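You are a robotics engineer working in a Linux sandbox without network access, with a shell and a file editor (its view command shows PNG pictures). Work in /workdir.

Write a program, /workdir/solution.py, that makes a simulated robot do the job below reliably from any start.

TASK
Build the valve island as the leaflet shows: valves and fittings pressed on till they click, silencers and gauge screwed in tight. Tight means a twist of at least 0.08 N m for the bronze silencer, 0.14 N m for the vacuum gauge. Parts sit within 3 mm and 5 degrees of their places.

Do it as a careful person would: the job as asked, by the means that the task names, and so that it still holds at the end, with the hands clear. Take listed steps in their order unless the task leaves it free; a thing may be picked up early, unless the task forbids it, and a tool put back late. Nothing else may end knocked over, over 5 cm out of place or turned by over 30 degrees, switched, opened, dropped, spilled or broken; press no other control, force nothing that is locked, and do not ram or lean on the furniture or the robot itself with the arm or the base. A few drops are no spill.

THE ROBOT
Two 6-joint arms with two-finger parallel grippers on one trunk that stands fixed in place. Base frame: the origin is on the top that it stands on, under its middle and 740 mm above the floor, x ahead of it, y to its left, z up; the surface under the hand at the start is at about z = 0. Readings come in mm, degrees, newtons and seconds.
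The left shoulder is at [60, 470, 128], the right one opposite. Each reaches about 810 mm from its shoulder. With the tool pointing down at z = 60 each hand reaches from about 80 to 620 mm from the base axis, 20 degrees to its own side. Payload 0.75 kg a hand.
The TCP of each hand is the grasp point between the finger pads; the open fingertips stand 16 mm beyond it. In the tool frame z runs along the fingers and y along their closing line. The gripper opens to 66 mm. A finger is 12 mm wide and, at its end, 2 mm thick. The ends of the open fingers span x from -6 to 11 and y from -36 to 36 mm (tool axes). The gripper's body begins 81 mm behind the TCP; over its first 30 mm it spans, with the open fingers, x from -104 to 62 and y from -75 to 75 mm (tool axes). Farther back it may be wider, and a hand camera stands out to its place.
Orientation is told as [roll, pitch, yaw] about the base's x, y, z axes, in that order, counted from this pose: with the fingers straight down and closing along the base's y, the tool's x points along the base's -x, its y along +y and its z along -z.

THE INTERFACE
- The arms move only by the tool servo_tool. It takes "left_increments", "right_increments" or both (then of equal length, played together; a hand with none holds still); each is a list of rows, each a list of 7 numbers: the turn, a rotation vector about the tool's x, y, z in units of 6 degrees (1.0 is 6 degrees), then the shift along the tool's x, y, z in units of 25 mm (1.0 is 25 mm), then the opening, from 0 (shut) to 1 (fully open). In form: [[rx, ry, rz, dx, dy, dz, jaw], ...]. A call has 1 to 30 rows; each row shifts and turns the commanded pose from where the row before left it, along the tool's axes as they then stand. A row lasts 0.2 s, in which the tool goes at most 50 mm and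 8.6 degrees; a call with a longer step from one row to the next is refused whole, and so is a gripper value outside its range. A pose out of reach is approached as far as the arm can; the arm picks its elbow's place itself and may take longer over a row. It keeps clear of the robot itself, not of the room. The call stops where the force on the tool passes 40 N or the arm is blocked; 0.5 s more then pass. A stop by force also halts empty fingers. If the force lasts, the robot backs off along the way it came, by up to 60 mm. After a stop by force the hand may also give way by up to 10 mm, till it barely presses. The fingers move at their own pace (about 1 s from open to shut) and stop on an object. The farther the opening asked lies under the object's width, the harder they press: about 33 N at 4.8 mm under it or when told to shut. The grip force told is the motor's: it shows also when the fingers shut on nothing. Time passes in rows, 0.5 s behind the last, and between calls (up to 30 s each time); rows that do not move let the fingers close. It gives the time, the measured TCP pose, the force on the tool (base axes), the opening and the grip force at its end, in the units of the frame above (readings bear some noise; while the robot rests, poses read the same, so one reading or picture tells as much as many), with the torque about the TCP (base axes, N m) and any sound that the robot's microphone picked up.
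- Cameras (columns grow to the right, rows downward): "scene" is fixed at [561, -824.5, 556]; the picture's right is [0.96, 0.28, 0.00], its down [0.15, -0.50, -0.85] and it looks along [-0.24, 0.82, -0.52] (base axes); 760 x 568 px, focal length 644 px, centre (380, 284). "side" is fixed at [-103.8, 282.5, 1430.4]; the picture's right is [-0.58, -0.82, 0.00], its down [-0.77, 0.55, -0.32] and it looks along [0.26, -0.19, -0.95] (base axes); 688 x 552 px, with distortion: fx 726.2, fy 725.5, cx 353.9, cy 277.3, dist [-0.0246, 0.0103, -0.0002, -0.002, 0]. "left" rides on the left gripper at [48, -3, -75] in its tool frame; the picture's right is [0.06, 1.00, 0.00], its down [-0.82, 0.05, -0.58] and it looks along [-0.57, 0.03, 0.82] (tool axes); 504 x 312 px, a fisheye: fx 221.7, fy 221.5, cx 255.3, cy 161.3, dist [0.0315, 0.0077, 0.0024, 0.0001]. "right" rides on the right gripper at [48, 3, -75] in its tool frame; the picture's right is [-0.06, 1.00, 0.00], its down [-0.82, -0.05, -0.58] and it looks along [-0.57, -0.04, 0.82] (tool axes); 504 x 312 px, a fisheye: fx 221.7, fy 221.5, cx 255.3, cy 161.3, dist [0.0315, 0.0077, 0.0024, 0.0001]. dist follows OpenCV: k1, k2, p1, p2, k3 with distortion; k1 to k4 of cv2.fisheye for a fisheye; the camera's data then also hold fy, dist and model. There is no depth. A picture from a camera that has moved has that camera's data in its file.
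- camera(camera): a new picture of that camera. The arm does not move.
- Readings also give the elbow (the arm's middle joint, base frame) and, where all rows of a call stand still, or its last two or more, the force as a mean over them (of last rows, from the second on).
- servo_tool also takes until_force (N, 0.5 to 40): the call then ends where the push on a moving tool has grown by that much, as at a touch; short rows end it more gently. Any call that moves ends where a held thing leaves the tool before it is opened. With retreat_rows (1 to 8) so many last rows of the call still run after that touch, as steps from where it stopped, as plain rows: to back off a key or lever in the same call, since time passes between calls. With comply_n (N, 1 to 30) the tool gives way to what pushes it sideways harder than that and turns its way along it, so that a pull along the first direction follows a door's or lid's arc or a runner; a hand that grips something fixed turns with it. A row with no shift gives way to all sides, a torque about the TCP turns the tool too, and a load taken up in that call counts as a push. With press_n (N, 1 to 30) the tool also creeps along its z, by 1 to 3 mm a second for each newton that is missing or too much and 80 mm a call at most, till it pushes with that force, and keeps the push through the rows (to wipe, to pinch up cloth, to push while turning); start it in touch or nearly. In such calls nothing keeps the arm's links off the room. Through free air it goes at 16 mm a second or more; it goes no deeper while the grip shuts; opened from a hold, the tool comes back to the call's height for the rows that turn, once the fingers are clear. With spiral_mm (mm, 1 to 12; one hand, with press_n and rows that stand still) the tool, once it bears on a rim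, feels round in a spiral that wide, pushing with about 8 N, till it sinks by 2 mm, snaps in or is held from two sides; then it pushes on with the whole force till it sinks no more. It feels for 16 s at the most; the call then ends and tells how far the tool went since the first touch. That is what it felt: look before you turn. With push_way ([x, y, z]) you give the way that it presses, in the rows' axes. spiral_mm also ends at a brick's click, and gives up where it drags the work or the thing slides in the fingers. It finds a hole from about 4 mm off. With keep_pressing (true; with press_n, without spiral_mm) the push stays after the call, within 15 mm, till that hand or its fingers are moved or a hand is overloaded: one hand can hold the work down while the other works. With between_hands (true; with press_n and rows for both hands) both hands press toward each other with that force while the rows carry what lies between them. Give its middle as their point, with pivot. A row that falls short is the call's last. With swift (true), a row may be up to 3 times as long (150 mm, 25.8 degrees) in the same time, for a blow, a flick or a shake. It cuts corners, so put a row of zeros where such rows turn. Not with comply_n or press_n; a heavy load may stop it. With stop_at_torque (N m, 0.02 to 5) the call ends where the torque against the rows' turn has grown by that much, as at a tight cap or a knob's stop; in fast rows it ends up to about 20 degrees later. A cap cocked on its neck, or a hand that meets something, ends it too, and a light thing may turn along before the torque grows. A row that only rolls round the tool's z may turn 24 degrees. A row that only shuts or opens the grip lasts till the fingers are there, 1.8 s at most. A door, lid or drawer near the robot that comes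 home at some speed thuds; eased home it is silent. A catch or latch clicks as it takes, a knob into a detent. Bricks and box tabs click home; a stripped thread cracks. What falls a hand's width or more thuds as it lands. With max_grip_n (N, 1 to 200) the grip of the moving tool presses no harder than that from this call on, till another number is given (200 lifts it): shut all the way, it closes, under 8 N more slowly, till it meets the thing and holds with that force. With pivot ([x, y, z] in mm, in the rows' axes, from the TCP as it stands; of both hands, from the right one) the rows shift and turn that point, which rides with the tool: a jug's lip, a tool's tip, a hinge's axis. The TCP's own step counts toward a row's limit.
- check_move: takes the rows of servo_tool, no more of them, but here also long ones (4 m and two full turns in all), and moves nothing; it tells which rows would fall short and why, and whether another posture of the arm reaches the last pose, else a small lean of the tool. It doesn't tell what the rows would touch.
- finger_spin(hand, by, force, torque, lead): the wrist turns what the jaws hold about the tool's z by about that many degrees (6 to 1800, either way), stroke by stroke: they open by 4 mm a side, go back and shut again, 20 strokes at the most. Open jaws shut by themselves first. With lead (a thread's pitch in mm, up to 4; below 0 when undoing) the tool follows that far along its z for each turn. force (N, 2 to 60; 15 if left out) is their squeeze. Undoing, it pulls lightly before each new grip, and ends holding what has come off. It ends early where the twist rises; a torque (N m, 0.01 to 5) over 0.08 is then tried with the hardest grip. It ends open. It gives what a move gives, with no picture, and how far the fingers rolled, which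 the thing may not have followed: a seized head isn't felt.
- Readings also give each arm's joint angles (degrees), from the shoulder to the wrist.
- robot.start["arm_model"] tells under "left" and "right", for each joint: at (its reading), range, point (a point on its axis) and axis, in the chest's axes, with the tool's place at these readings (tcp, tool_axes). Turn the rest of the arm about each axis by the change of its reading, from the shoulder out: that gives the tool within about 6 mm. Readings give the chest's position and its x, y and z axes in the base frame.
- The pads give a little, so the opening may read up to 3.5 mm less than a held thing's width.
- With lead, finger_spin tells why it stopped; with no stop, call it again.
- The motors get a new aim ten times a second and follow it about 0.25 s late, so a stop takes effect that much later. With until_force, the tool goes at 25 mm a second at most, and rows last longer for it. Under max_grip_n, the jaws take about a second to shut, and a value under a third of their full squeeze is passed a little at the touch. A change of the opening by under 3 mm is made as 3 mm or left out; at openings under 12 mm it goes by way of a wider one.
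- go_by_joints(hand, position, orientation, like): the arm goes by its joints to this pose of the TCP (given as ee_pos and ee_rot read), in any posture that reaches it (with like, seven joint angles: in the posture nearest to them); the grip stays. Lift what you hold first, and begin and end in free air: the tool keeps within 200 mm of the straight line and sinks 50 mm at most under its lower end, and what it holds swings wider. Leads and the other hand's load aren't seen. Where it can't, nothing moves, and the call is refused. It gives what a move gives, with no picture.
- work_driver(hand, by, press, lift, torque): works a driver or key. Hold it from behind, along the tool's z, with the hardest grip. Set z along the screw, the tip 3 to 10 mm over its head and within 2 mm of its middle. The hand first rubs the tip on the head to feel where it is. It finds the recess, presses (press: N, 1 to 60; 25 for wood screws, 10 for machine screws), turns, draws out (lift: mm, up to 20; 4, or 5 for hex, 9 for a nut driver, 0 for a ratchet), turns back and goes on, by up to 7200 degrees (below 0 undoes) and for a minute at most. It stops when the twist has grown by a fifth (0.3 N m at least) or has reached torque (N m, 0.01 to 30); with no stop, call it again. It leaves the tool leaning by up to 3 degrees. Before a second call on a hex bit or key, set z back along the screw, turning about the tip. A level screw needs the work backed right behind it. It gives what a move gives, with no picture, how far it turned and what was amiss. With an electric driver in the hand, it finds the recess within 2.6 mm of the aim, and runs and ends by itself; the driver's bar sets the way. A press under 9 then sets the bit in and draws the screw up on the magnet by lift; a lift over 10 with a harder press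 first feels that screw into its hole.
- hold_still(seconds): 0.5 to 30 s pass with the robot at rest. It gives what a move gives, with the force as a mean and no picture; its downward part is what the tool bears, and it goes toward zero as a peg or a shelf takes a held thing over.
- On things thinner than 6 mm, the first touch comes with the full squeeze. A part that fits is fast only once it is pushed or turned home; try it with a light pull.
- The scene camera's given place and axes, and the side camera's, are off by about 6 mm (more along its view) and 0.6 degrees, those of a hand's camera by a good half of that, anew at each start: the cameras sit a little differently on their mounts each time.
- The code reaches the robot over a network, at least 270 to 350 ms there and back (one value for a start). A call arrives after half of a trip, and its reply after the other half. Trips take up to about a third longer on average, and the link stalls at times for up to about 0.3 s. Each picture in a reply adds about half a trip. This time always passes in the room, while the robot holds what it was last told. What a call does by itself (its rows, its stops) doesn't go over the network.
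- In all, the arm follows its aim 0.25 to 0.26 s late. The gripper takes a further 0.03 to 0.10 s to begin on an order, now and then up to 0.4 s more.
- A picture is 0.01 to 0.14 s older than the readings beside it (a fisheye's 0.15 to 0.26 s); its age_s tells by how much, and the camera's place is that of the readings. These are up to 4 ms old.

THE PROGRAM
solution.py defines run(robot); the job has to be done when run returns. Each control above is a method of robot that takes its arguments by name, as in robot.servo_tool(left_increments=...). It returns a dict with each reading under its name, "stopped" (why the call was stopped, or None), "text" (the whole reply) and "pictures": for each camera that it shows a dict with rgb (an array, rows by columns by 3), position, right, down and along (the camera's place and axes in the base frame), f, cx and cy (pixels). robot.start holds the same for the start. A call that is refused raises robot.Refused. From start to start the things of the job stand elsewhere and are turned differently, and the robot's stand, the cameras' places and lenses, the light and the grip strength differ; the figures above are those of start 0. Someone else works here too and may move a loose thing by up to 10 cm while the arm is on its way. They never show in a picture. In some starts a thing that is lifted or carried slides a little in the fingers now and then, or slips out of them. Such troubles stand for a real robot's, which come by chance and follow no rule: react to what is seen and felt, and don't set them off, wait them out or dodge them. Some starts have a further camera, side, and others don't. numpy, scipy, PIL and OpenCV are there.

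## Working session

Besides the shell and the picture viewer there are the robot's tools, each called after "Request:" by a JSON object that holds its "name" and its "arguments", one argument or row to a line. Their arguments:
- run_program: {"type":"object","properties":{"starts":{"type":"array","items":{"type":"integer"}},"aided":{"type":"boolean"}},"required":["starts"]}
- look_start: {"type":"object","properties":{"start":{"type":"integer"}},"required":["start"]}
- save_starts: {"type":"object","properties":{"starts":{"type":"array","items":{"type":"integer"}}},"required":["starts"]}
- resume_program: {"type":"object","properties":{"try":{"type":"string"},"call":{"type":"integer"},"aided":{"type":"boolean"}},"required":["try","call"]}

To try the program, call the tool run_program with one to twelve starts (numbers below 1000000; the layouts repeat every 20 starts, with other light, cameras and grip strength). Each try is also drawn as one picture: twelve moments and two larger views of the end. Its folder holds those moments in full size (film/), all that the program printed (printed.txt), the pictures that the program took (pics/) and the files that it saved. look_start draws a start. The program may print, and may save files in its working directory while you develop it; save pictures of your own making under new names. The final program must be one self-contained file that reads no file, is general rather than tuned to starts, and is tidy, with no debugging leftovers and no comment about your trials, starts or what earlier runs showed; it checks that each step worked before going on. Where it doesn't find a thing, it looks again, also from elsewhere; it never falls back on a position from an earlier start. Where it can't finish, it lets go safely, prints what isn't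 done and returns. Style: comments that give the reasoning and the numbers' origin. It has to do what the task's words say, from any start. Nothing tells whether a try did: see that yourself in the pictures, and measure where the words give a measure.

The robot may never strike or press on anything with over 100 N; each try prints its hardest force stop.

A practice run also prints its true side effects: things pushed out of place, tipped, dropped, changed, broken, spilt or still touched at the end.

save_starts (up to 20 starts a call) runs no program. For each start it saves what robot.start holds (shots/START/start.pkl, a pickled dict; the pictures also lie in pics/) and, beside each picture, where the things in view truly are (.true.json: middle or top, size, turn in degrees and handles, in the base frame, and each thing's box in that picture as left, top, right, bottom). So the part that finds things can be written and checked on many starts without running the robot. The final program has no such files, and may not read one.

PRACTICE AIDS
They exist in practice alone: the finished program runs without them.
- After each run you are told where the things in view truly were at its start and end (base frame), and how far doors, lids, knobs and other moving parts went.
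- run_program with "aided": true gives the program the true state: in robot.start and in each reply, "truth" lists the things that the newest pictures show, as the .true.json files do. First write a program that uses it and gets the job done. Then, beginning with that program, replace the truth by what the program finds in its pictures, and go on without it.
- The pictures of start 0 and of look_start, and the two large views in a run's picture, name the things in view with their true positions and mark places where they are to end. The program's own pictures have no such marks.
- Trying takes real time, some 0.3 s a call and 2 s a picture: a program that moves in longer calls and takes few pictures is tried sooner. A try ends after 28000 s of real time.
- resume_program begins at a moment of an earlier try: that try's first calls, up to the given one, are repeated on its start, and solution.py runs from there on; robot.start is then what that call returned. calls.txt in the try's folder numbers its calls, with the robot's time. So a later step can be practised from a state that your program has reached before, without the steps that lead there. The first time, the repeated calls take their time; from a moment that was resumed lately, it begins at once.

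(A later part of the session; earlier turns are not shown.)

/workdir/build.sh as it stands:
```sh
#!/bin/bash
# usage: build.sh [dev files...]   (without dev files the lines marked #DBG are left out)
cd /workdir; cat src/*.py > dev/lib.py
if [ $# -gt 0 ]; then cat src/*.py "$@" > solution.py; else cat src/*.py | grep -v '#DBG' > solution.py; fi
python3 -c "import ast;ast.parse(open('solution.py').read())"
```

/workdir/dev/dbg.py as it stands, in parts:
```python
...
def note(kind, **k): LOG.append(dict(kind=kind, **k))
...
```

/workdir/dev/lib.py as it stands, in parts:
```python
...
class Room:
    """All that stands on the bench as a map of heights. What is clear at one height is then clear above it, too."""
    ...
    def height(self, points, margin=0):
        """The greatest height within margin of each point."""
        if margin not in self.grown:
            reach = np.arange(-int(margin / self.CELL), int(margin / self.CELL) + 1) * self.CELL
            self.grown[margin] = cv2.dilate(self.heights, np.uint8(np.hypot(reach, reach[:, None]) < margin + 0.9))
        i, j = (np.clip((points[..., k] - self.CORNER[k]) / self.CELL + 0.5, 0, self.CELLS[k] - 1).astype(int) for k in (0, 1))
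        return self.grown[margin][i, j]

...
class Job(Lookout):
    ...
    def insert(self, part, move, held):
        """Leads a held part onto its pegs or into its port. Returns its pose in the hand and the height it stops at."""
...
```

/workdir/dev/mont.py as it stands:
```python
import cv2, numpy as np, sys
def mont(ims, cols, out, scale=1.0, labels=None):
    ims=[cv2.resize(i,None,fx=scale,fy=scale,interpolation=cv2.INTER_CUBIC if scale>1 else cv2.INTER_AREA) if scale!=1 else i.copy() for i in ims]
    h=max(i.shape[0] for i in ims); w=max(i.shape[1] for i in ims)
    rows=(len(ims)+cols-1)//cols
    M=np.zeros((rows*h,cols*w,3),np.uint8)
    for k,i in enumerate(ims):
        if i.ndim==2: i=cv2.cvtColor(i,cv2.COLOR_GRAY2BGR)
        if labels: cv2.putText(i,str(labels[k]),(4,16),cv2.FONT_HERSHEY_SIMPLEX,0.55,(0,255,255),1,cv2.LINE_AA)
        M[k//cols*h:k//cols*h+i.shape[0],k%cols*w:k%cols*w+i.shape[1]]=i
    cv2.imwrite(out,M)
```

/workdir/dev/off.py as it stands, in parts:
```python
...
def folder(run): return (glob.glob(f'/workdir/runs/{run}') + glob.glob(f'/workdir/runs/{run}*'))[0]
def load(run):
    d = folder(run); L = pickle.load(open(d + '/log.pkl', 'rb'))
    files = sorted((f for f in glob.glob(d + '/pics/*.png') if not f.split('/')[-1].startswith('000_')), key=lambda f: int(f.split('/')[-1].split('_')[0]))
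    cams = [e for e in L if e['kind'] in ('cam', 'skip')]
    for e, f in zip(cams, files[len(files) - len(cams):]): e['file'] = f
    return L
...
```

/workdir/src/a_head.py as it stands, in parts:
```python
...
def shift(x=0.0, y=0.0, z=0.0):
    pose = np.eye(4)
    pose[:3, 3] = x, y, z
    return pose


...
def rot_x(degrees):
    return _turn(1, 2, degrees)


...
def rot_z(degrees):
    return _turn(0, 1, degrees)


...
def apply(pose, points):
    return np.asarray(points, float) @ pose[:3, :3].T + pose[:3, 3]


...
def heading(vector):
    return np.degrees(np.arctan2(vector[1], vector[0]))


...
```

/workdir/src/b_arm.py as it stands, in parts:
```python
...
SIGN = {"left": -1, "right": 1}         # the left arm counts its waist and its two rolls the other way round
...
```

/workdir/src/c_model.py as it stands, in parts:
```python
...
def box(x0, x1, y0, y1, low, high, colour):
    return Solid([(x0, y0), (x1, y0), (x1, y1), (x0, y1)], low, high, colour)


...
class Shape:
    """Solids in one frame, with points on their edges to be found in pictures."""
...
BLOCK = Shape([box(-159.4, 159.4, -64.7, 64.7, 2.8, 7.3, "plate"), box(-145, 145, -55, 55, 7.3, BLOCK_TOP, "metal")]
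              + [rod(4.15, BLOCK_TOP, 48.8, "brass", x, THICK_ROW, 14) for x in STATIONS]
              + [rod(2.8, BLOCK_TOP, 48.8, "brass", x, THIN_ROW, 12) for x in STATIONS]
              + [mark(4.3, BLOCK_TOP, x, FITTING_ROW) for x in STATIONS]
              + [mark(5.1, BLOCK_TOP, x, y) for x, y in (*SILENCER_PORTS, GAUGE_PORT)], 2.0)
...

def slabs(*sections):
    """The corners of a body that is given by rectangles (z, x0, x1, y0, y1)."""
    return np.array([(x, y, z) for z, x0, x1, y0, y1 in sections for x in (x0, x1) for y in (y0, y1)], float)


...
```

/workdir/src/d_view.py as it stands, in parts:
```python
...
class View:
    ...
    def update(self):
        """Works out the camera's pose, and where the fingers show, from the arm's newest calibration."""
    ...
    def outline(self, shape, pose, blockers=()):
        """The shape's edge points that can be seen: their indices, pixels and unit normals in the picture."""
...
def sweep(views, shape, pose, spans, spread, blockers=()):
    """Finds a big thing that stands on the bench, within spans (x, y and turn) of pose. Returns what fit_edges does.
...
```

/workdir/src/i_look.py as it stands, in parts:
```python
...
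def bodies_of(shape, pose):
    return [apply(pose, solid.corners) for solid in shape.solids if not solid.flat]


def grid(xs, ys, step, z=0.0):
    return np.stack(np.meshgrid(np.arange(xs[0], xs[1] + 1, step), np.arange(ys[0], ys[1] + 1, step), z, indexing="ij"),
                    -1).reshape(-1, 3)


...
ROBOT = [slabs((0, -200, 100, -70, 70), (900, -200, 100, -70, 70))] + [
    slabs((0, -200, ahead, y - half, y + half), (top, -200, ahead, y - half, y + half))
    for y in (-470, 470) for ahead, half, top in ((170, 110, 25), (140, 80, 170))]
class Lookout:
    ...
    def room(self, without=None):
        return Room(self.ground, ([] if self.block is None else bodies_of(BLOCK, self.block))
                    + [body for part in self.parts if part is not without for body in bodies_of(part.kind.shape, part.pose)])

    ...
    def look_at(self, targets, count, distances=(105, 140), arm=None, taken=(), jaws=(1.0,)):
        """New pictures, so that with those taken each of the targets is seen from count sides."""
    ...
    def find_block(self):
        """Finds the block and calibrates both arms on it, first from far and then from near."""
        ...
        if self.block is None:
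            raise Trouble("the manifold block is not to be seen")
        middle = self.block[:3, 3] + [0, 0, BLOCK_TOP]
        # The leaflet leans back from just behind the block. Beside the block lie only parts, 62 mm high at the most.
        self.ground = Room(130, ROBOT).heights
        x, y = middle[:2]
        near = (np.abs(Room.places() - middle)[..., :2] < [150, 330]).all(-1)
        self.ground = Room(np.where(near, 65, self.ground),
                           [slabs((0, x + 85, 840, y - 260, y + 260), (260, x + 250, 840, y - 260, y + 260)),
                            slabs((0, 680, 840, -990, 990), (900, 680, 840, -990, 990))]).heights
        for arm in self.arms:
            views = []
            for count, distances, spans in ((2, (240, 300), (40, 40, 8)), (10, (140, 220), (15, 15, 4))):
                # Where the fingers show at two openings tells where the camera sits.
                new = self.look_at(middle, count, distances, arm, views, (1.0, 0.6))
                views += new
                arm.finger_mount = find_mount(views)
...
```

View /workdir/tmp/a.png

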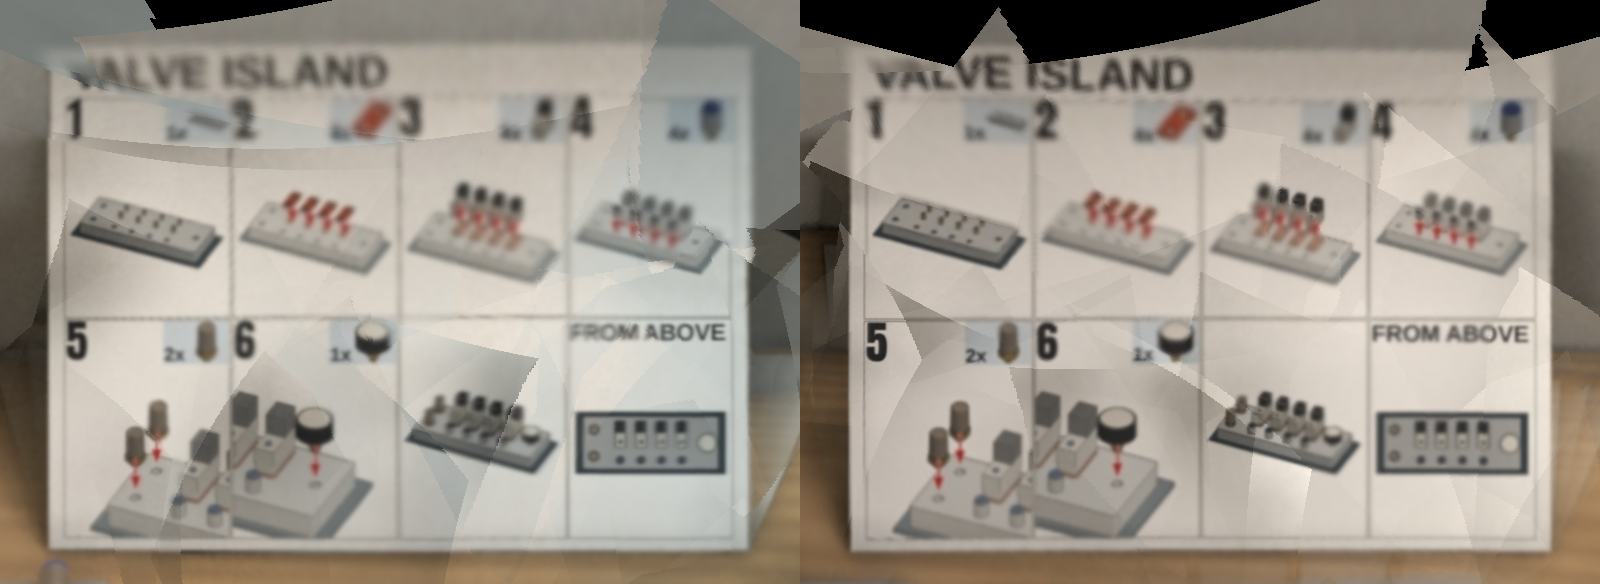

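```bash
cd /workdir && python3 - <<'EOF'
s=open('src/c_model.py').read()
s=s.replace('''def slabs(''','''# The leaflet's board, with its origin in the middle of its lower edge. It leans back to 60 degrees.
LEAFLET = Shape([box(-211.5, 211.5, 0, 302, 0.01, 0.02, "white")], 6.0)
LEAFLET_LEAN = shift(z=4) @ rot_z(-90) @ rot_x(60)


def slabs(''')
open('src/c_model.py','w').write(s)
s=open('src/i_look.py').read()
s+='''        return [view for view, _, _ in sightings]

    def find_leaflet(self, views):
        """The leaflet and its stand as one body. If it is not made out, the body takes in all where it may be."""
        x, y = self.block[:2, 3]
        guess = shift(x + 150, y) @ LEAFLET_LEAN
        for attempt in range(2):
            for view in views:
                view.update()
            best = sorted(views, key=lambda view: -len(view.outline(LEAFLET, guess)[0]))[:8]
            pose, share, _ = sweep(best, LEAFLET, guess, (70, 80, 12), (8, 8, 8, 2, 2, 4))
            print("  leaflet", round(share, 2), pose[:3, 3], heading(pose[:3, 0]), np.degrees(np.arcsin(pose[2, 1])))  #DBG
            if share > 0.65:
                board = apply(pose, slabs((2, -214, 214, -4, 305)))
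                return np.vstack([board, board * [1, 1, 0], board[board[:, 2] > 100] * [1, 1, 0] + [60, 0, 0]])
            views = views + self.look_at(apply(guess, [[-200, 30, 30], [200, 30, 30]]), 2, (250, 330))
        return slabs((0, x + 85, 840, y - 260, y + 260), (270, x + 240, 840, y - 260, y + 260))
'''
s=s.replace("(260, x + 250, 840","(270, x + 240, 840")
open('src/i_look.py','w').write(s)
EOF
cat > dev/e8.py <<'EOF'
def run2(robot):
    job = Job(robot); views = job.find_block(); y = job.block[1, 3]
    leaflet = job.find_leaflet(views)
    note('cal', block=job.block, arms={a.side: (a.offset, a.mount, a.finger_mount) for a in job.arms}, leaflet=leaflet)
    print('clock', job.arms[1].reply['clock'], time.process_time())
    job.ground = Room(130, ROBOT + [leaflet, slabs((0, 690, 840, -990, 990), (900, 690, 840, -990, 990))]).heights
    for arm in job.arms[::-1]:
        s = -SIGN[arm.side]
        t = grid((150, 670), sorted((y + s * 20, y + s * 580)), 40, 15.0)
        t = t[(job.room().height(t) < 131) & (Room(0, ROBOT + [leaflet] + bodies_of(BLOCK, job.block)).height(t) < 1)]
        t0 = time.process_time(); v = job.look_at(t, 3, (190, 250), arm, views); views += v
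        print(arm.side, len(t), len(v), arm.reply['clock'], time.process_time() - t0)
EOF
./build.sh dev/dbg.py dev/e8.py
```

```text
(no output)
```

Request:
{"name": "run_program", "arguments": {
  "starts": [21,22,23,24,25,26,27,28,29,30],
  "aided": true
}}

```text
start 21: the program ran to its end; ended at 298 s after 145 calls; force stops 0; side effects: none; picture: runs/014_start21/film.png
truly, at the start (base frame, mm): manifold block middle [417.0, 74.0, 25.0], turned -91.0 degrees; valve seal middle [414.0, 491.0, 18.0], turned -87.0 degrees; valve seal middle [418.0, 435.0, 18.0], turned -87.0 degrees; valve seal middle [421.0, 379.0, 18.0], turned -87.0 degrees; valve seal middle [425.0, 323.0, 18.0], turned -87.0 degrees; solenoid valve middle [487.0, -238.0, 19.0], turned 62.0 degrees; push-in fitting middle [239.0, 319.0, 16.0], turned 80.0 degrees; solenoid valve middle [532.0, -348.0, 14.0], turned -17.0 degrees; push-in fitting middle [275.0, 422.0, 16.0], turned 30.0 degrees; solenoid valve middle [240.0, -346.0, 19.0], turned -90.0 degrees; push-in fitting middle [278.0, 488.0, 16.0], turned 9.0 degrees; solenoid valve middle [492.0, -167.0, 19.0], turned 2.0 degrees; push-in fitting middle [354.0, 333.0, 16.0], turned -163.0 degrees; bronze silencer middle [289.0, -214.0, 18.0], turned -17.0 degrees; bronze silencer middle [214.0, -184.0, 10.0], turned 166.0 degrees; vacuum gauge middle [417.0, -322.0, 29.0], turned 1.0 degrees
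truly, at the end (base frame, mm): manifold block middle [417.0, 74.0, 25.0], turned -91.0 degrees; valve seal middle [414.0, 491.0, 18.0], turned -87.0 degrees; valve seal middle [418.0, 435.0, 18.0], turned -87.0 degrees; valve seal middle [421.0, 379.0, 18.0], turned -87.0 degrees; valve seal middle [425.0, 323.0, 18.0], turned -87.0 degrees; solenoid valve middle [487.0, -238.0, 19.0], turned 62.0 degrees; push-in fitting middle [239.0, 319.0, 16.0], turned 80.0 degrees; solenoid valve middle [532.0, -348.0, 14.0], turned -17.0 degrees; push-in fitting middle [275.0, 422.0, 16.0], turned 30.0 degrees; solenoid valve middle [240.0, -346.0, 19.0], turned -90.0 degrees; push-in fitting middle [278.0, 488.0, 16.0], turned 9.0 degrees; solenoid valve middle [492.0, -167.0, 19.0], turned 2.0 degrees; push-in fitting middle [354.0, 333.0, 16.0], turned -163.0 degrees; bronze silencer middle [289.0, -214.0, 18.0], turned -17.0 degrees; bronze silencer middle [214.0, -184.0, 10.0], turned 166.0 degrees; vacuum gauge middle [417.0, -322.0, 29.0], turned 1.0 degrees

start 22: the program ran to its end; ended at 263 s after 132 calls; force stops 0; side effects: none; picture: runs/014_start22/film.png
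truly, at the start (base frame, mm): manifold block middle [359.0, -10.0, 25.0], turned -79.0 degrees; valve seal middle [430.0, 383.0, 18.0], turned -90.0 degrees; valve seal middle [430.0, 327.0, 18.0], turned -90.0 degrees; valve seal middle [430.0, 271.0, 18.0], turned -90.0 degrees; valve seal middle [430.0, 215.0, 18.0], turned -90.0 degrees; solenoid valve middle [392.0, -239.0, 19.0], turned -169.0 degrees; push-in fitting middle [542.0, 329.0, 8.0], turned 153.0 degrees; solenoid valve middle [244.0, -316.0, 19.0], turned 125.0 degrees; push-in fitting middle [225.0, 144.0, 8.0], turned 157.0 degrees; solenoid valve middle [363.0, -365.0, 19.0], turned -101.0 degrees; push-in fitting middle [289.0, 449.0, 8.0], turned -69.0 degrees; solenoid valve middle [537.0, -341.0, 11.0], turned -106.0 degrees; push-in fitting middle [347.0, 391.0, 16.0], turned -64.0 degrees; bronze silencer middle [226.0, -433.0, 10.0], turned 12.0 degrees; bronze silencer middle [331.0, -455.0, 10.0], turned -86.0 degrees; vacuum gauge middle [274.0, -368.0, 29.0], turned -100.0 degrees
truly, at the end (base frame, mm): manifold block middle [359.0, -10.0, 25.0], turned -79.0 degrees; valve seal middle [430.0, 383.0, 18.0], turned -90.0 degrees; valve seal middle [430.0, 327.0, 18.0], turned -90.0 degrees; valve seal middle [430.0, 271.0, 18.0], turned -90.0 degrees; valve seal middle [430.0, 215.0, 18.0], turned -90.0 degrees; solenoid valve middle [392.0, -239.0, 19.0], turned -169.0 degrees; push-in fitting middle [542.0, 329.0, 8.0], turned 153.0 degrees; solenoid valve middle [244.0, -316.0, 19.0], turned 125.0 degrees; push-in fitting middle [225.0, 144.0, 8.0], turned 157.0 degrees; solenoid valve middle [363.0, -365.0, 19.0], turned -101.0 degrees; push-in fitting middle [289.0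, 449.0, 8.0], turned -69.0 degrees; solenoid valve middle [537.0, -341.0, 11.0], turned -106.0 degrees; push-in fitting middle [347.0, 391.0, 16.0], turned -64.0 degrees; bronze silencer middle [226.0, -433.0, 10.0], turned 12.0 degrees; bronze silencer middle [331.0, -455.0, 10.0], turned -86.0 degrees; vacuum gauge middle [274.0, -368.0, 29.0], turned -100.0 degrees

start 23: the program ran to its end; ended at 282 s after 134 calls; force stops 0; side effects: none; picture: runs/014_start23/film.png
truly, at the start (base frame, mm): manifold block middle [367.0, -7.0, 25.0], turned -84.0 degrees; valve seal middle [430.0, 383.0, 18.0], turned -90.0 degrees; valve seal middle [430.0, 327.0, 18.0], turned -90.0 degrees; valve seal middle [430.0, 271.0, 18.0], turned -90.0 degrees; valve seal middle [430.0, 215.0, 18.0], turned -90.0 degrees; solenoid valve middle [218.0, -358.0, 17.0], turned -179.0 degrees; push-in fitting middle [338.0, 201.0, 16.0], turned 96.0 degrees; solenoid valve middle [430.0, -351.0, 19.0], turned 46.0 degrees; push-in fitting middle [248.0, 171.0, 10.0], turned -114.0 degrees; solenoid valve middle [515.0, -327.0, 15.0], turned 1.0 degrees; push-in fitting middle [296.0, 447.0, 8.0], turned 80.0 degrees; solenoid valve middle [214.0, -263.0, 17.0], turned -179.0 degrees; push-in fitting middle [237.0, 443.0, 8.0], turned -49.0 degrees; bronze silencer middle [376.0, -431.0, 18.0], turned 85.0 degrees; bronze silencer middle [425.0, -232.0, 18.0], turned -23.0 degrees; vacuum gauge middle [520.0, -422.0, 21.0], turned -136.0 degrees
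truly, at the end (base frame, mm): manifold block middle [367.0, -7.0, 25.0], turned -84.0 degrees; valve seal middle [430.0, 383.0, 18.0], turned -90.0 degrees; valve seal middle [430.0, 327.0, 18.0], turned -90.0 degrees; valve seal middle [430.0, 271.0, 18.0], turned -90.0 degrees; valve seal middle [430.0, 215.0, 18.0], turned -90.0 degrees; solenoid valve middle [218.0, -358.0, 17.0], turned -179.0 degrees; push-in fitting middle [338.0, 201.0, 16.0], turned 96.0 degrees; solenoid valve middle [430.0, -351.0, 19.0], turned 46.0 degrees; push-in fitting middle [248.0, 171.0, 10.0], turned -114.0 degrees; solenoid valve middle [515.0, -327.0, 15.0], turned 1.0 degrees; push-in fitting middle [296.0, 447.0, 8.0], turned 80.0 degrees; solenoid valve middle [214.0, -263.0, 17.0], turned -179.0 degrees; push-in fitting middle [237.0, 443.0, 8.0], turned -49.0 degrees; bronze silencer middle [376.0, -431.0, 18.0], turned 85.0 degrees; bronze silencer middle [425.0, -232.0, 18.0], turned -23.0 degrees; vacuum gauge middle [520.0, -422.0, 21.0], turned -136.0 degrees

start 24: the program ran to its end; ended at 255 s after 121 calls; force stops 0; side effects: none; picture: runs/014_start24/film.png
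truly, at the start (base frame, mm): manifold block middle [403.0, -11.0, 25.0], turned -90.0 degrees; valve seal middle [427.0, 383.0, 18.0], turned -95.0 degrees; valve seal middle [421.0, 327.0, 18.0], turned -95.0 degrees; valve seal middle [416.0, 272.0, 18.0], turned -95.0 degrees; valve seal middle [411.0, 216.0, 18.0], turned -95.0 degrees; solenoid valve middle [486.0, -416.0, 17.0], turned 0.0 degrees; push-in fitting middle [478.0, 374.0, 16.0], turned 120.0 degrees; solenoid valve middle [249.0, -248.0, 19.0], turned 5.0 degrees; push-in fitting middle [228.0, 131.0, 8.0], turned -69.0 degrees; solenoid valve middle [396.0, -411.0, 19.0], turned -90.0 degrees; push-in fitting middle [226.0, 203.0, 16.0], turned -48.0 degrees; solenoid valve middle [379.0, -242.0, 19.0], turned 61.0 degrees; push-in fitting middle [473.0, 228.0, 16.0], turned 156.0 degrees; bronze silencer middle [231.0, -357.0, 18.0], turned 111.0 degrees; bronze silencer middle [235.0, -304.0, 18.0], turned -108.0 degrees; vacuum gauge middle [314.0, -372.0, 29.0], turned -56.0 degrees
truly, at the end (base frame, mm): manifold block middle [403.0, -11.0, 25.0], turned -90.0 degrees; valve seal middle [427.0, 383.0, 18.0], turned -95.0 degrees; valve seal middle [421.0, 327.0, 18.0], turned -95.0 degrees; valve seal middle [416.0, 272.0, 18.0], turned -95.0 degrees; valve seal middle [411.0, 216.0, 18.0], turned -95.0 degrees; solenoid valve middle [486.0, -416.0, 17.0], turned 0.0 degrees; push-in fitting middle [478.0, 374.0, 16.0], turned 120.0 degrees; solenoid valve middle [249.0, -248.0, 19.0], turned 5.0 degrees; push-in fitting middle [228.0, 131.0, 8.0], turned -69.0 degrees; solenoid valve middle [396.0, -411.0, 19.0], turned -90.0 degrees; push-in fitting middle [226.0, 203.0,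 16.0], turned -48.0 degrees; solenoid valve middle [379.0, -242.0, 19.0], turned 61.0 degrees; push-in fitting middle [473.0, 228.0, 16.0], turned 156.0 degrees; bronze silencer middle [231.0, -357.0, 18.0], turned 111.0 degrees; bronze silencer middle [235.0, -304.0, 18.0], turned -108.0 degrees; vacuum gauge middle [314.0, -372.0, 29.0], turned -56.0 degrees

start 25: the program ran to its end; ended at 269 s after 135 calls; force stops 0; side effects: none; picture: runs/014_start25/film.png
truly, at the start (base frame, mm): manifold block middle [390.0, -12.0, 25.0], turned -90.0 degrees; valve seal middle [430.0, 383.0, 18.0], turned -90.0 degrees; valve seal middle [430.0, 327.0, 18.0], turned -90.0 degrees; valve seal middle [430.0, 271.0, 18.0], turned -90.0 degrees; valve seal middle [430.0, 215.0, 18.0], turned -90.0 degrees; solenoid valve middle [213.0, -320.0, 18.0], turned -175.0 degrees; push-in fitting middle [420.0, 441.0, 8.0], turned 95.0 degrees; solenoid valve middle [488.0, -282.0, 16.0], turned 5.0 degrees; push-in fitting middle [454.0, 157.0, 8.0], turned -83.0 degrees; solenoid valve middle [521.0, -361.0, 14.0], turned -1.0 degrees; push-in fitting middle [482.0, 58.0, 8.0], turned 162.0 degrees; solenoid valve middle [375.0, -275.0, 19.0], turned -3.0 degrees; push-in fitting middle [518.0, 263.0, 8.0], turned 60.0 degrees; bronze silencer middle [226.0, -264.0, 18.0], turned 51.0 degrees; bronze silencer middle [215.0, -423.0, 10.0], turned 11.0 degrees; vacuum gauge middle [499.0, -425.0, 21.0], turned 103.0 degrees
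truly, at the end (base frame, mm): manifold block middle [390.0, -12.0, 25.0], turned -90.0 degrees; valve seal middle [430.0, 383.0, 18.0], turned -90.0 degrees; valve seal middle [430.0, 327.0, 18.0], turned -90.0 degrees; valve seal middle [430.0, 271.0, 18.0], turned -90.0 degrees; valve seal middle [430.0, 215.0, 18.0], turned -90.0 degrees; solenoid valve middle [213.0, -320.0, 18.0], turned -175.0 degrees; push-in fitting middle [420.0, 441.0, 8.0], turned 95.0 degrees; solenoid valve middle [488.0, -282.0, 16.0], turned 5.0 degrees; push-in fitting middle [454.0, 157.0, 8.0], turned -83.0 degrees; solenoid valve middle [521.0, -361.0, 14.0], turned -1.0 degrees; push-in fitting middle [482.0, 58.0, 8.0], turned 162.0 degrees; solenoid valve middle [375.0, -275.0, 19.0], turned -3.0 degrees; push-in fitting middle [518.0, 263.0, 8.0], turned 60.0 degrees; bronze silencer middle [226.0, -264.0, 18.0], turned 51.0 degrees; bronze silencer middle [215.0, -423.0, 10.0], turned 11.0 degrees; vacuum gauge middle [499.0, -425.0, 21.0], turned 103.0 degrees

start 26: the program ran to its end; ended at 251 s after 129 calls; force stops 0; side effects: none; picture: runs/014_start26/film.png
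truly, at the start (base frame, mm): manifold block middle [401.0, -15.0, 25.0], turned -91.0 degrees; valve seal middle [427.0, 392.0, 18.0], turned -92.0 degrees; valve seal middle [425.0, 336.0, 18.0], turned -92.0 degrees; valve seal middle [424.0, 280.0, 18.0], turned -92.0 degrees; valve seal middle [422.0, 224.0, 18.0], turned -92.0 degrees; solenoid valve middle [346.0, -366.0, 19.0], turned 86.0 degrees; push-in fitting middle [508.0, 399.0, 8.0], turned 21.0 degrees; solenoid valve middle [450.0, -305.0, 19.0], turned 73.0 degrees; push-in fitting middle [477.0, 273.0, 16.0], turned 115.0 degrees; solenoid valve middle [595.0, -359.0, 11.0], turned 77.0 degrees; push-in fitting middle [221.0, 354.0, 8.0], turned -177.0 degrees; solenoid valve middle [202.0, -335.0, 15.0], turned 176.0 degrees; push-in fitting middle [477.0, 181.0, 14.0], turned -70.0 degrees; bronze silencer middle [237.0, -283.0, 18.0], turned -49.0 degrees; bronze silencer middle [346.0, -466.0, 10.0], turned -71.0 degrees; vacuum gauge middle [324.0, -218.0, 29.0], turned 101.0 degrees
truly, at the end (base frame, mm): manifold block middle [401.0, -15.0, 25.0], turned -91.0 degrees; valve seal middle [427.0, 392.0, 18.0], turned -92.0 degrees; valve seal middle [425.0, 336.0, 18.0], turned -92.0 degrees; valve seal middle [424.0, 280.0, 18.0], turned -92.0 degrees; valve seal middle [422.0, 224.0, 18.0], turned -92.0 degrees; solenoid valve middle [346.0, -366.0, 19.0], turned 86.0 degrees; push-in fitting middle [508.0, 399.0, 8.0], turned 21.0 degrees; solenoid valve middle [450.0, -305.0, 19.0], turned 73.0 degrees; push-in fitting middle [477.0, 273.0, 16.0], turned 115.0 degrees; solenoid valve middle [595.0, -359.0, 11.0], turned 77.0 degrees; push-in fitting middle [221.0, 354.0,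 8.0], turned -177.0 degrees; solenoid valve middle [202.0, -335.0, 15.0], turned 176.0 degrees; push-in fitting middle [477.0, 181.0, 14.0], turned -70.0 degrees; bronze silencer middle [237.0, -283.0, 18.0], turned -49.0 degrees; bronze silencer middle [346.0, -466.0, 10.0], turned -71.0 degrees; vacuum gauge middle [324.0, -218.0, 29.0], turned 101.0 degrees

start 27: the program ran to its end; ended at 300 s after 144 calls; force stops 0; side effects: none; picture: runs/014_start27/film.png
truly, at the start (base frame, mm): manifold block middle [390.0, 88.0, 25.0], turned -90.0 degrees; valve seal middle [422.0, 482.0, 18.0], turned -91.0 degrees; valve seal middle [421.0, 426.0, 18.0], turned -91.0 degrees; valve seal middle [420.0, 370.0, 18.0], turned -91.0 degrees; valve seal middle [419.0, 314.0, 18.0], turned -91.0 degrees; solenoid valve middle [238.0, -191.0, 19.0], turned -180.0 degrees; push-in fitting middle [261.0, 336.0, 16.0], turned 47.0 degrees; solenoid valve middle [455.0, -235.0, 19.0], turned -10.0 degrees; push-in fitting middle [319.0, 284.0, 16.0], turned 89.0 degrees; solenoid valve middle [615.0, -197.0, 11.0], turned -40.0 degrees; push-in fitting middle [430.0, 534.0, 9.0], turned 83.0 degrees; solenoid valve middle [292.0, -121.0, 19.0], turned 120.0 degrees; push-in fitting middle [541.0, 325.0, 8.0], turned -35.0 degrees; bronze silencer middle [470.0, -102.0, 18.0], turned -12.0 degrees; bronze silencer middle [418.0, -142.0, 18.0], turned 136.0 degrees; vacuum gauge middle [280.0, -325.0, 29.0], turned 21.0 degrees
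truly, at the end (base frame, mm): manifold block middle [390.0, 88.0, 25.0], turned -90.0 degrees; valve seal middle [422.0, 482.0, 18.0], turned -91.0 degrees; valve seal middle [421.0, 426.0, 18.0], turned -91.0 degrees; valve seal middle [420.0, 370.0, 18.0], turned -91.0 degrees; valve seal middle [419.0, 314.0, 18.0], turned -91.0 degrees; solenoid valve middle [238.0, -191.0, 19.0], turned -180.0 degrees; push-in fitting middle [261.0, 336.0, 16.0], turned 47.0 degrees; solenoid valve middle [455.0, -235.0, 19.0], turned -10.0 degrees; push-in fitting middle [319.0, 284.0, 16.0], turned 89.0 degrees; solenoid valve middle [615.0, -197.0, 11.0], turned -40.0 degrees; push-in fitting middle [430.0, 534.0, 9.0], turned 83.0 degrees; solenoid valve middle [292.0, -121.0, 19.0], turned 120.0 degrees; push-in fitting middle [541.0, 325.0, 8.0], turned -35.0 degrees; bronze silencer middle [470.0, -102.0, 18.0], turned -12.0 degrees; bronze silencer middle [418.0, -142.0, 18.0], turned 136.0 degrees; vacuum gauge middle [280.0, -325.0, 29.0], turned 21.0 degrees

start 28: the program ran to its end; ended at 274 s after 131 calls; force stops 0; side effects: none; picture: runs/014_start28/film.png
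truly, at the start (base frame, mm): manifold block middle [390.0, 48.0, 25.0], turned -95.0 degrees; valve seal middle [430.0, 433.0, 18.0], turned -90.0 degrees; valve seal middle [430.0, 377.0, 18.0], turned -90.0 degrees; valve seal middle [430.0, 321.0, 18.0], turned -90.0 degrees; valve seal middle [430.0, 265.0, 18.0], turned -90.0 degrees; solenoid valve middle [349.0, -165.0, 19.0], turned 124.0 degrees; push-in fitting middle [370.0, 443.0, 16.0], turned -89.0 degrees; solenoid valve middle [466.0, -384.0, 19.0], turned -98.0 degrees; push-in fitting middle [251.0, 244.0, 16.0], turned 123.0 degrees; solenoid valve middle [251.0, -191.0, 19.0], turned 103.0 degrees; push-in fitting middle [269.0, 381.0, 16.0], turned 53.0 degrees; solenoid valve middle [250.0, -308.0, 19.0], turned 137.0 degrees; push-in fitting middle [327.0, 449.0, 16.0], turned -42.0 degrees; bronze silencer middle [422.0, -296.0, 18.0], turned -52.0 degrees; bronze silencer middle [409.0, -351.0, 18.0], turned 113.0 degrees; vacuum gauge middle [231.0, -388.0, 21.0], turned -88.0 degrees
truly, at the end (base frame, mm): manifold block middle [390.0, 48.0, 25.0], turned -95.0 degrees; valve seal middle [430.0, 433.0, 18.0], turned -90.0 degrees; valve seal middle [430.0, 377.0, 18.0], turned -90.0 degrees; valve seal middle [430.0, 321.0, 18.0], turned -90.0 degrees; valve seal middle [430.0, 265.0, 18.0], turned -90.0 degrees; solenoid valve middle [349.0, -165.0, 19.0], turned 124.0 degrees; push-in fitting middle [370.0, 443.0, 16.0], turned -89.0 degrees; solenoid valve middle [466.0, -384.0, 19.0], turned -98.0 degrees; push-in fitting middle [251.0, 244.0, 16.0], turned 123.0 degrees; solenoid valve middle [251.0, -191.0, 19.0], turned 103.0 degrees; push-in fitting middle [269.0,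 381.0, 16.0], turned 53.0 degrees; solenoid valve middle [250.0, -308.0, 19.0], turned 137.0 degrees; push-in fitting middle [327.0, 449.0, 16.0], turned -42.0 degrees; bronze silencer middle [422.0, -296.0, 18.0], turned -52.0 degrees; bronze silencer middle [409.0, -351.0, 18.0], turned 113.0 degrees; vacuum gauge middle [231.0, -388.0, 21.0], turned -88.0 degrees

start 29: the program ran to its end; ended at 220 s after 110 calls; force stops 1, the hardest at 49 N; side effects: none; picture: runs/014_start29/film.png
truly, at the start (base frame, mm): manifold block middle [368.0, 100.0, 25.0], turned -89.0 degrees; valve seal middle [430.0, 483.0, 18.0], turned -90.0 degrees; valve seal middle [430.0, 427.0, 18.0], turned -90.0 degrees; valve seal middle [430.0, 371.0, 18.0], turned -90.0 degrees; valve seal middle [430.0, 315.0, 18.0], turned -90.0 degrees; solenoid valve middle [412.0, -115.0, 19.0], turned -3.0 degrees; push-in fitting middle [403.0, 541.0, 8.0], turned -145.0 degrees; solenoid valve middle [414.0, -194.0, 35.0], turned -90.0 degrees; push-in fitting middle [232.0, 322.0, 10.0], turned -174.0 degrees; solenoid valve middle [203.0, -240.0, 16.0], turned 180.0 degrees; push-in fitting middle [276.0, 410.0, 16.0], turned 144.0 degrees; solenoid valve middle [427.0, -336.0, 19.0], turned -64.0 degrees; push-in fitting middle [484.0, 156.0, 8.0], turned 59.0 degrees; bronze silencer middle [492.0, -206.0, 16.0], turned 127.0 degrees; bronze silencer middle [504.0, -339.0, 10.0], turned -49.0 degrees; vacuum gauge middle [283.0, -137.0, 29.0], turned -131.0 degrees
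truly, at the end (base frame, mm): manifold block middle [368.0, 100.0, 25.0], turned -89.0 degrees; valve seal middle [430.0, 483.0, 18.0], turned -90.0 degrees; valve seal middle [430.0, 427.0, 18.0], turned -90.0 degrees; valve seal middle [430.0, 371.0, 18.0], turned -90.0 degrees; valve seal middle [430.0, 315.0, 18.0], turned -90.0 degrees; solenoid valve middle [412.0, -115.0, 19.0], turned -3.0 degrees; push-in fitting middle [403.0, 541.0, 8.0], turned -145.0 degrees; solenoid valve middle [414.0, -194.0, 35.0], turned -90.0 degrees; push-in fitting middle [232.0, 322.0, 10.0], turned -174.0 degrees; solenoid valve middle [203.0, -240.0, 16.0], turned 180.0 degrees; push-in fitting middle [276.0, 410.0, 16.0], turned 144.0 degrees; solenoid valve middle [427.0, -336.0, 19.0], turned -64.0 degrees; push-in fitting middle [484.0, 156.0, 8.0], turned 59.0 degrees; bronze silencer middle [492.0, -206.0, 16.0], turned 127.0 degrees; bronze silencer middle [504.0, -339.0, 10.0], turned -49.0 degrees; vacuum gauge middle [283.0, -137.0, 29.0], turned -131.0 degrees

start 30: the program ran to its end; ended at 221 s after 108 calls; force stops 0; side effects: none; picture: runs/014_start30/film.png
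truly, at the start (base frame, mm): manifold block middle [376.0, 35.0, 25.0], turned -81.0 degrees; valve seal middle [430.0, 433.0, 18.0], turned -90.0 degrees; valve seal middle [430.0, 377.0, 18.0], turned -90.0 degrees; valve seal middle [430.0, 321.0, 18.0], turned -90.0 degrees; valve seal middle [430.0, 265.0, 18.0], turned -90.0 degrees; solenoid valve middle [250.0, -251.0, 19.0], turned 71.0 degrees; push-in fitting middle [261.0, 269.0, 16.0], turned 147.0 degrees; solenoid valve middle [485.0, -284.0, 19.0], turned -78.0 degrees; push-in fitting middle [354.0, 487.0, 8.0], turned -163.0 degrees; solenoid valve middle [222.0, -333.0, 16.0], turned -178.0 degrees; push-in fitting middle [346.0, 421.0, 16.0], turned 43.0 degrees; solenoid valve middle [524.0, -317.0, 16.0], turned -35.0 degrees; push-in fitting middle [249.0, 427.0, 16.0], turned -141.0 degrees; bronze silencer middle [511.0, -367.0, 10.0], turned -162.0 degrees; bronze silencer middle [331.0, -185.0, 18.0], turned -115.0 degrees; vacuum gauge middle [341.0, -382.0, 29.0], turned -48.0 degrees
truly, at the end (base frame, mm): manifold block middle [376.0, 35.0, 25.0], turned -81.0 degrees; valve seal middle [430.0, 433.0, 18.0], turned -90.0 degrees; valve seal middle [430.0, 377.0, 18.0], turned -90.0 degrees; valve seal middle [430.0, 321.0, 18.0], turned -90.0 degrees; valve seal middle [430.0, 265.0, 18.0], turned -90.0 degrees; solenoid valve middle [250.0, -251.0, 19.0], turned 71.0 degrees; push-in fitting middle [261.0, 269.0, 16.0], turned 147.0 degrees; solenoid valve middle [485.0, -284.0, 19.0], turned -78.0 degrees; push-in fitting middle [354.0, 487.0, 8.0], turned -163.0 degrees; solenoid valve middle [222.0, -333.0, 16.0], turned -178.0 degrees; push-in fitting middle [346.0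, 421.0, 16.0], turned 43.0 degrees; solenoid valve middle [524.0, -317.0, 16.0], turned -35.0 degrees; push-in fitting middle [249.0, 427.0, 16.0], turned -141.0 degrees; bronze silencer middle [511.0, -367.0, 10.0], turned -162.0 degrees; bronze silencer middle [331.0, -185.0, 18.0], turned -115.0 degrees; vacuum gauge middle [341.0, -382.0, 29.0], turned -48.0 degrees
```

```bash
cd /workdir; for d in runs/014*; do echo $d $(grep -c sight $d/printed.txt) $(grep sight $d/printed.txt | awk '$3<0.5' | wc -l) $(grep calibrated $d/printed.txt | tail -1 | cut -c14-70); grep -v "sight\|calibrated" $d/printed.txt | cut -c1-150 | grep -v '^ *$' | tr '\n' '|'; echo; done
```

```text
runs/014_start21 24 0 [419.18 74.04 0. -0. -0. -91.25] [1.52 4.38 0.
  leaflet 0.96 [522.07 100.73   5.02] -90.74058217031005 60.16070531687444|clock 102.9 18.691157953|right 174 24 201.3 0.852139588|left 168 24 297.4 0.9716033730000007|cpu 20.575169998|
runs/014_start22 23 0 [361.33 -10.81 0. 0. 0. -79.09] [1.39 1.88 0.
  leaflet 0.94 [528.25 -19.25   4.54] -91.29485839607763 60.22707918081495|clock 91.7 15.259123202|right 167 21 176.2 0.7372132480000015|left 171 21 262.4 0.8549163130000004|cpu 16.908340385|
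runs/014_start23 22 0 [365.4 -9.13 0. 0. 0. -83.7 ] [1.65 1.5 1.
  leaflet 0.94 [521.4   -5.38   3.67] -90.97084405260911 59.85448747088902|clock 95.4 17.063284071|right 171 21 186.6 0.9654217689999989|left 172 23 281.4 0.913884791000001|cpu 19.001442333|
runs/014_start24 23 1 [401.19 -13.06 0. -0. -0. -90.31] [2.21 1.1 1.
  leaflet 0.97 [507.14 -14.8    3.99] -89.77305959391455 59.947838992166425|clock 99.7 17.884338208|right 168 18 180.8 0.7063246500000027|left 167 19 254.4 0.6950549959999996|cpu 19.33550098|
runs/014_start25 22 0 [390.69 -11.82 0. -0. -0. -90.01] [1.18 1.18 0.
  leaflet 1.0 [509.75 -11.29   4.43] -89.99906275994744 60.05347096985902|clock 89.5 16.20358882|right 168 23 183.8 0.7418774759999991|left 167 22 267.8 0.9211029679999996|cpu 17.923110519|
runs/014_start26 24 1 [403.61 -19.24 0. -0. -0. -90.77] [1.43 0.92 2.
  leaflet 0.97 [524.64  12.89   4.57] -92.75900804796625 60.369440959001366|clock 90.9 17.250464159|right 172 22 176.9 0.8988438850000016|left 166 18 250.4 0.7404998920000025|cpu 18.95192771|
runs/014_start27 24 11 [380.75 88.55 0. -0. -0. -90.18] [ 1.58 5.73
  leaflet 0.78 [507.15  85.51   3.75] -91.51326932600523 59.65412771870586|clock 99.8 19.734926659|right 167 24 195.1 0.810255741999999|left 168 23 299.6 1.007901173999997|cpu 21.611152513|
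runs/014_start28 24 1 [389.33 49.68 0. -0. -0. -94.85] [0.97 1.58 1.
  leaflet 1.0 [518.96  47.3    4.54] -89.29419682237896 59.981719869091506|clock 99.7 17.124398169|right 173 20 186.6 0.7122108390000008|left 173 21 273.1 0.8416110500000009|cpu 18.729376409|
runs/014_start29 23 0 [363.61 100.43 0. 0. 0. -88.2 ] [0.49 1.12 1.
  leaflet 0.96 [519.46  90.75   4.58] -91.85711138607293 59.86826236456776|clock 94.0 15.51286089|right 165 23 184.2 0.9333753179999995|Traceback (most recent call last):|  File "solution.py", line 1426, in run|    try: run2(robot)|         ~~~~^^^^^^^|  File "solution.py", line 1440, in run2|    t0 = time.process_time(); v = job.look_at(t, 3, (190, 250), arm, views); views += v|                                  ~~~~~~~~~~~^^^^^^^^^^^^^^^^^^^^^^^^^^^^^^|  File "solution.py", line 1223, in look_at|    room.travel(arm, q)|    ~~~~~~~~~~~^^^^^^^^|  File "solution.py", line 847, in travel|    raise Trouble("the arm was stopped on its way")|<run_path>.Trouble: the arm was stopped on its way|cpu 16.924173039|
runs/014_start30 23 0 [377.39 30.58 0. 0. 0. -81.55] [0.64 1.04 1.
  leaflet 0.98 [513.63  29.85   4.21] -91.7117222331452 59.82449488196973|clock 93.8 16.728774482|right 168 21 182.3 0.7379140539999973|Traceback (most recent call last):|  File "solution.py", line 1426, in run|    try: run2(robot)|         ~~~~^^^^^^^|  File "solution.py", line 1440, in run2|    t0 = time.process_time(); v = job.look_at(t, 3, (190, 250), arm, views); views += v|                                  ~~~~~~~~~~~^^^^^^^^^^^^^^^^^^^^^^^^^^^^^^|  File "solution.py", line 1223, in look_at|    room.travel(arm, q)|    ~~~~~~~~~~~^^^^^^^^|  File "solution.py", line 847, in travel|    raise Trouble("the arm was stopped on its way")|<run_path>.Trouble: the arm was stopped on its way|cpu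 17.995271049|
```

```bash
cd /workdir && cat > tmp/why.py <<'EOF'
import sys; sys.path.insert(0,'dev')
from off import *
for run in sys.argv[1:]:
    L=load(run); C=[e for e in L if e['kind']=='call']
    for i,e in enumerate(C):
        r=e['reply']
        if r['stopped'] or 'out of reach' in r['text']:
            h=e['h']; p=[c for c in C[:i] if c['h']==h][-1]
            print(run,i,r['clock'],h,r['stopped'],'| from',p['q'],'at',e['q'],'to',e['command'],'tcp',r[h+'_ee_pos'],'force',r[h+'_contact_force'],'elbow',r[h+'_elbow'], 'other', r[('left' if h=='right' else 'right')+'_ee_pos'])
            print([l for l in r['text'].split('\n') if not l.startswith(('left_','right_','chest','clock'))])
EOF
python3 tmp/why.py 014_start29 014_start30; grep "sight\|calibrated" runs/014_start27/printed.txt | cut -c1-150
```

```text
014_start29 57 219.4 left stopped in row 8 (left hand): the force on the tool passed its limit at 49 N (the readings are from after the stop); the commanded pose is now the measured one | from [-68.44 -29.83 133.83  30.29  74.3   72.93] at [-60.47 -13.06 114.21  23.27  85.87  65.82] to [-49.12  14.06  83.91  11.74  99.    26.51] tcp [258.3, 660.3, 193.3] force [0.8, -2.8, 4.2] elbow [54.7, 462.0, 434.1] other [248.1, -515.0, 230.0]
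["left joints allow a turn about the tool's z of: [240.0, -110.0]", 'stops so far: 1, the hardest at 49 N', 'stopped in row 8 (left hand): the force on the tool passed its limit at 49 N (the readings are from after the stop); the commanded pose is now the measured one']
014_start30 56 220.9 left stopped in row 11 (left hand): the arm was blocked (hand on something outside); the commanded pose is now the measured one | from [-7.93 25.41 64.22  8.31 83.8  38.12] at [-28.07   6.59  92.92  11.39  91.98  28.74] to [-54.91  -4.88 109.98  11.4   96.65  31.37] tcp [387.6, 600.1, 177.8] force [-3.2, -1.2, -0.5] elbow [142.0, 514.0, 418.9] other [258.3, -517.6, 235.3]
["left joints allow a turn about the tool's z of: [200.0, -140.0]", 'stops so far: 1', 'stopped in row 11 (left hand): the arm was blocked (hand on something outside); the commanded pose is now the measured one']
  sight left 0.76 [-60.08  -6.21  17.99   0.9   -4.79  -0.82]
  sight right 0.52 [ 5.01 21.85 -1.92  4.13 -1.53 -1.05]
  calibrated [383.56 103.34   0.    -0.    -0.   -90.11] [0.05 0.3 ]
  sight left 0.75 [-0.48  6.18  1.36  0.41 -0.34 -0.01]
  sight left 0.64 [-0.52 10.48  3.38  0.84  2.43  0.72]
  calibrated [385.93  98.19   0.     0.     0.   -88.32] [0.89 0.34 0.81 2.02]
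  sight left 0.81 [ 2.91  0.13  2.25 -1.44 -0.36 -0.44]
  sight left 0.63 [ 2.41  1.82  1.11  0.08 -0.23 -0.15]
  sight left 0.7 [ 0.28  1.75 -0.34  0.11 -0.21  0.06]
  sight left 0.78 [ 3.33  0.96  1.04 -0.64 -0.2  -0.17]
  sight left 0.85 [ 3.19  0.76  1.33 -0.41  0.02 -0.19]
  sight left 0.85 [ 2.79  0.83  0.94 -0.65 -0.64 -0.05]
  sight left 0.84 [ 2.65  0.27  0.69 -0.9  -0.13 -0.12]
  sight left 0.76 [ 1.14  1.24 -0.1  -0.4   0.05  0.16]
  calibrated [389.66  96.2    0.     0.     0.   -88.82] [1.57 0.35 2.25 2.2  2.45 1.92 1.05 0.51 0.5  1.33 1.71 1.02]
  sight right 0.46 [ 19.3   27.63 -12.97   4.8    2.04  -5.79]
  sight right 0.38 [ -3.03 -18.49  -9.45  -2.89   0.66   0.67]
  calibrated [388.64  95.3    0.     0.     0.   -88.97] [1.57 0.32 2.25 2.2  2.45 1.92 1.05 0.51 0.5  1.33 1.71 1.02]
  sight right 0.34 [-6.98 -2.15 -8.49  0.46  1.16  0.41]
  sight right 0.39 [ 4.01 10.45 -1.77 -5.39 -4.16 -1.56]
  sight right 0.28 [ 3.64 -5.92  2.74 -5.93 -0.41  0.47]
  sight right 0.57 [ -3.02   9.94 -19.97  -0.21   3.04  -1.91]
  sight right 0.38 [  2.24  -9.03 -11.3    0.93   0.88   1.54]
  sight right 0.35 [-12.59  -6.12  -1.25  -1.85   6.6    0.81]
  sight right 0.32 [ -2.62  -6.19 -10.37   2.76  -2.69  -0.79]
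  sight right 0.36 [-5.39 -5.23 -2.62  1.67  0.16 -0.95]
  sight right 0.28 [ 4.66  0.37 -2.7  -0.27 -2.93 -3.58]
  sight right 0.34 [ 0.14  7.96 -5.52  2.02 -1.31 -0.43]
  calibrated [380.75  88.55   0.    -0.    -0.   -90.18] [ 1.58  5.73  2.24  2.21  2.44  1.92  1.05  0.5   0.49  1.32  1.72  1.03 11.4 ]
```

```bash
cd /workdir && python3 - <<'EOF'
import sys; sys.path.insert(0,'dev')
from off import *
ims=[]
for st in (29,30):
    d=folder(f'014_start{st}')
    ims+= [cv2.resize(cv2.imread(d+'/pics/000_scene.png'),(640,480)), cv2.resize(cv2.imread(sorted(glob.glob(d+'/film/*'))[-1]),(640,480))]
    f=glob.glob(d+'/pics/000_side.png')
    if f: ims.append(cv2.resize(cv2.imread(f[0]),(640,480)))
print(sorted(glob.glob(d+'/film/*')))
mont(ims,3,'tmp/a.png')
EOF
```

```text
['/workdir/runs/014_start30/film/00_0s.png', '/workdir/runs/014_start30/film/01_17s.png', '/workdir/runs/014_start30/film/02_28s.png', '/workdir/runs/014_start30/film/03_48s.png', '/workdir/runs/014_start30/film/04_62s.png', '/workdir/runs/014_start30/film/05_81s.png', '/workdir/runs/014_start30/film/06_94s.png', '/workdir/runs/014_start30/film/07_116s.png', '/workdir/runs/014_start30/film/08_131s.png', '/workdir/runs/014_start30/film/09_161s.png', '/workdir/runs/014_start30/film/10_185s.png', '/workdir/runs/014_start30/film/11_221s.png']
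```

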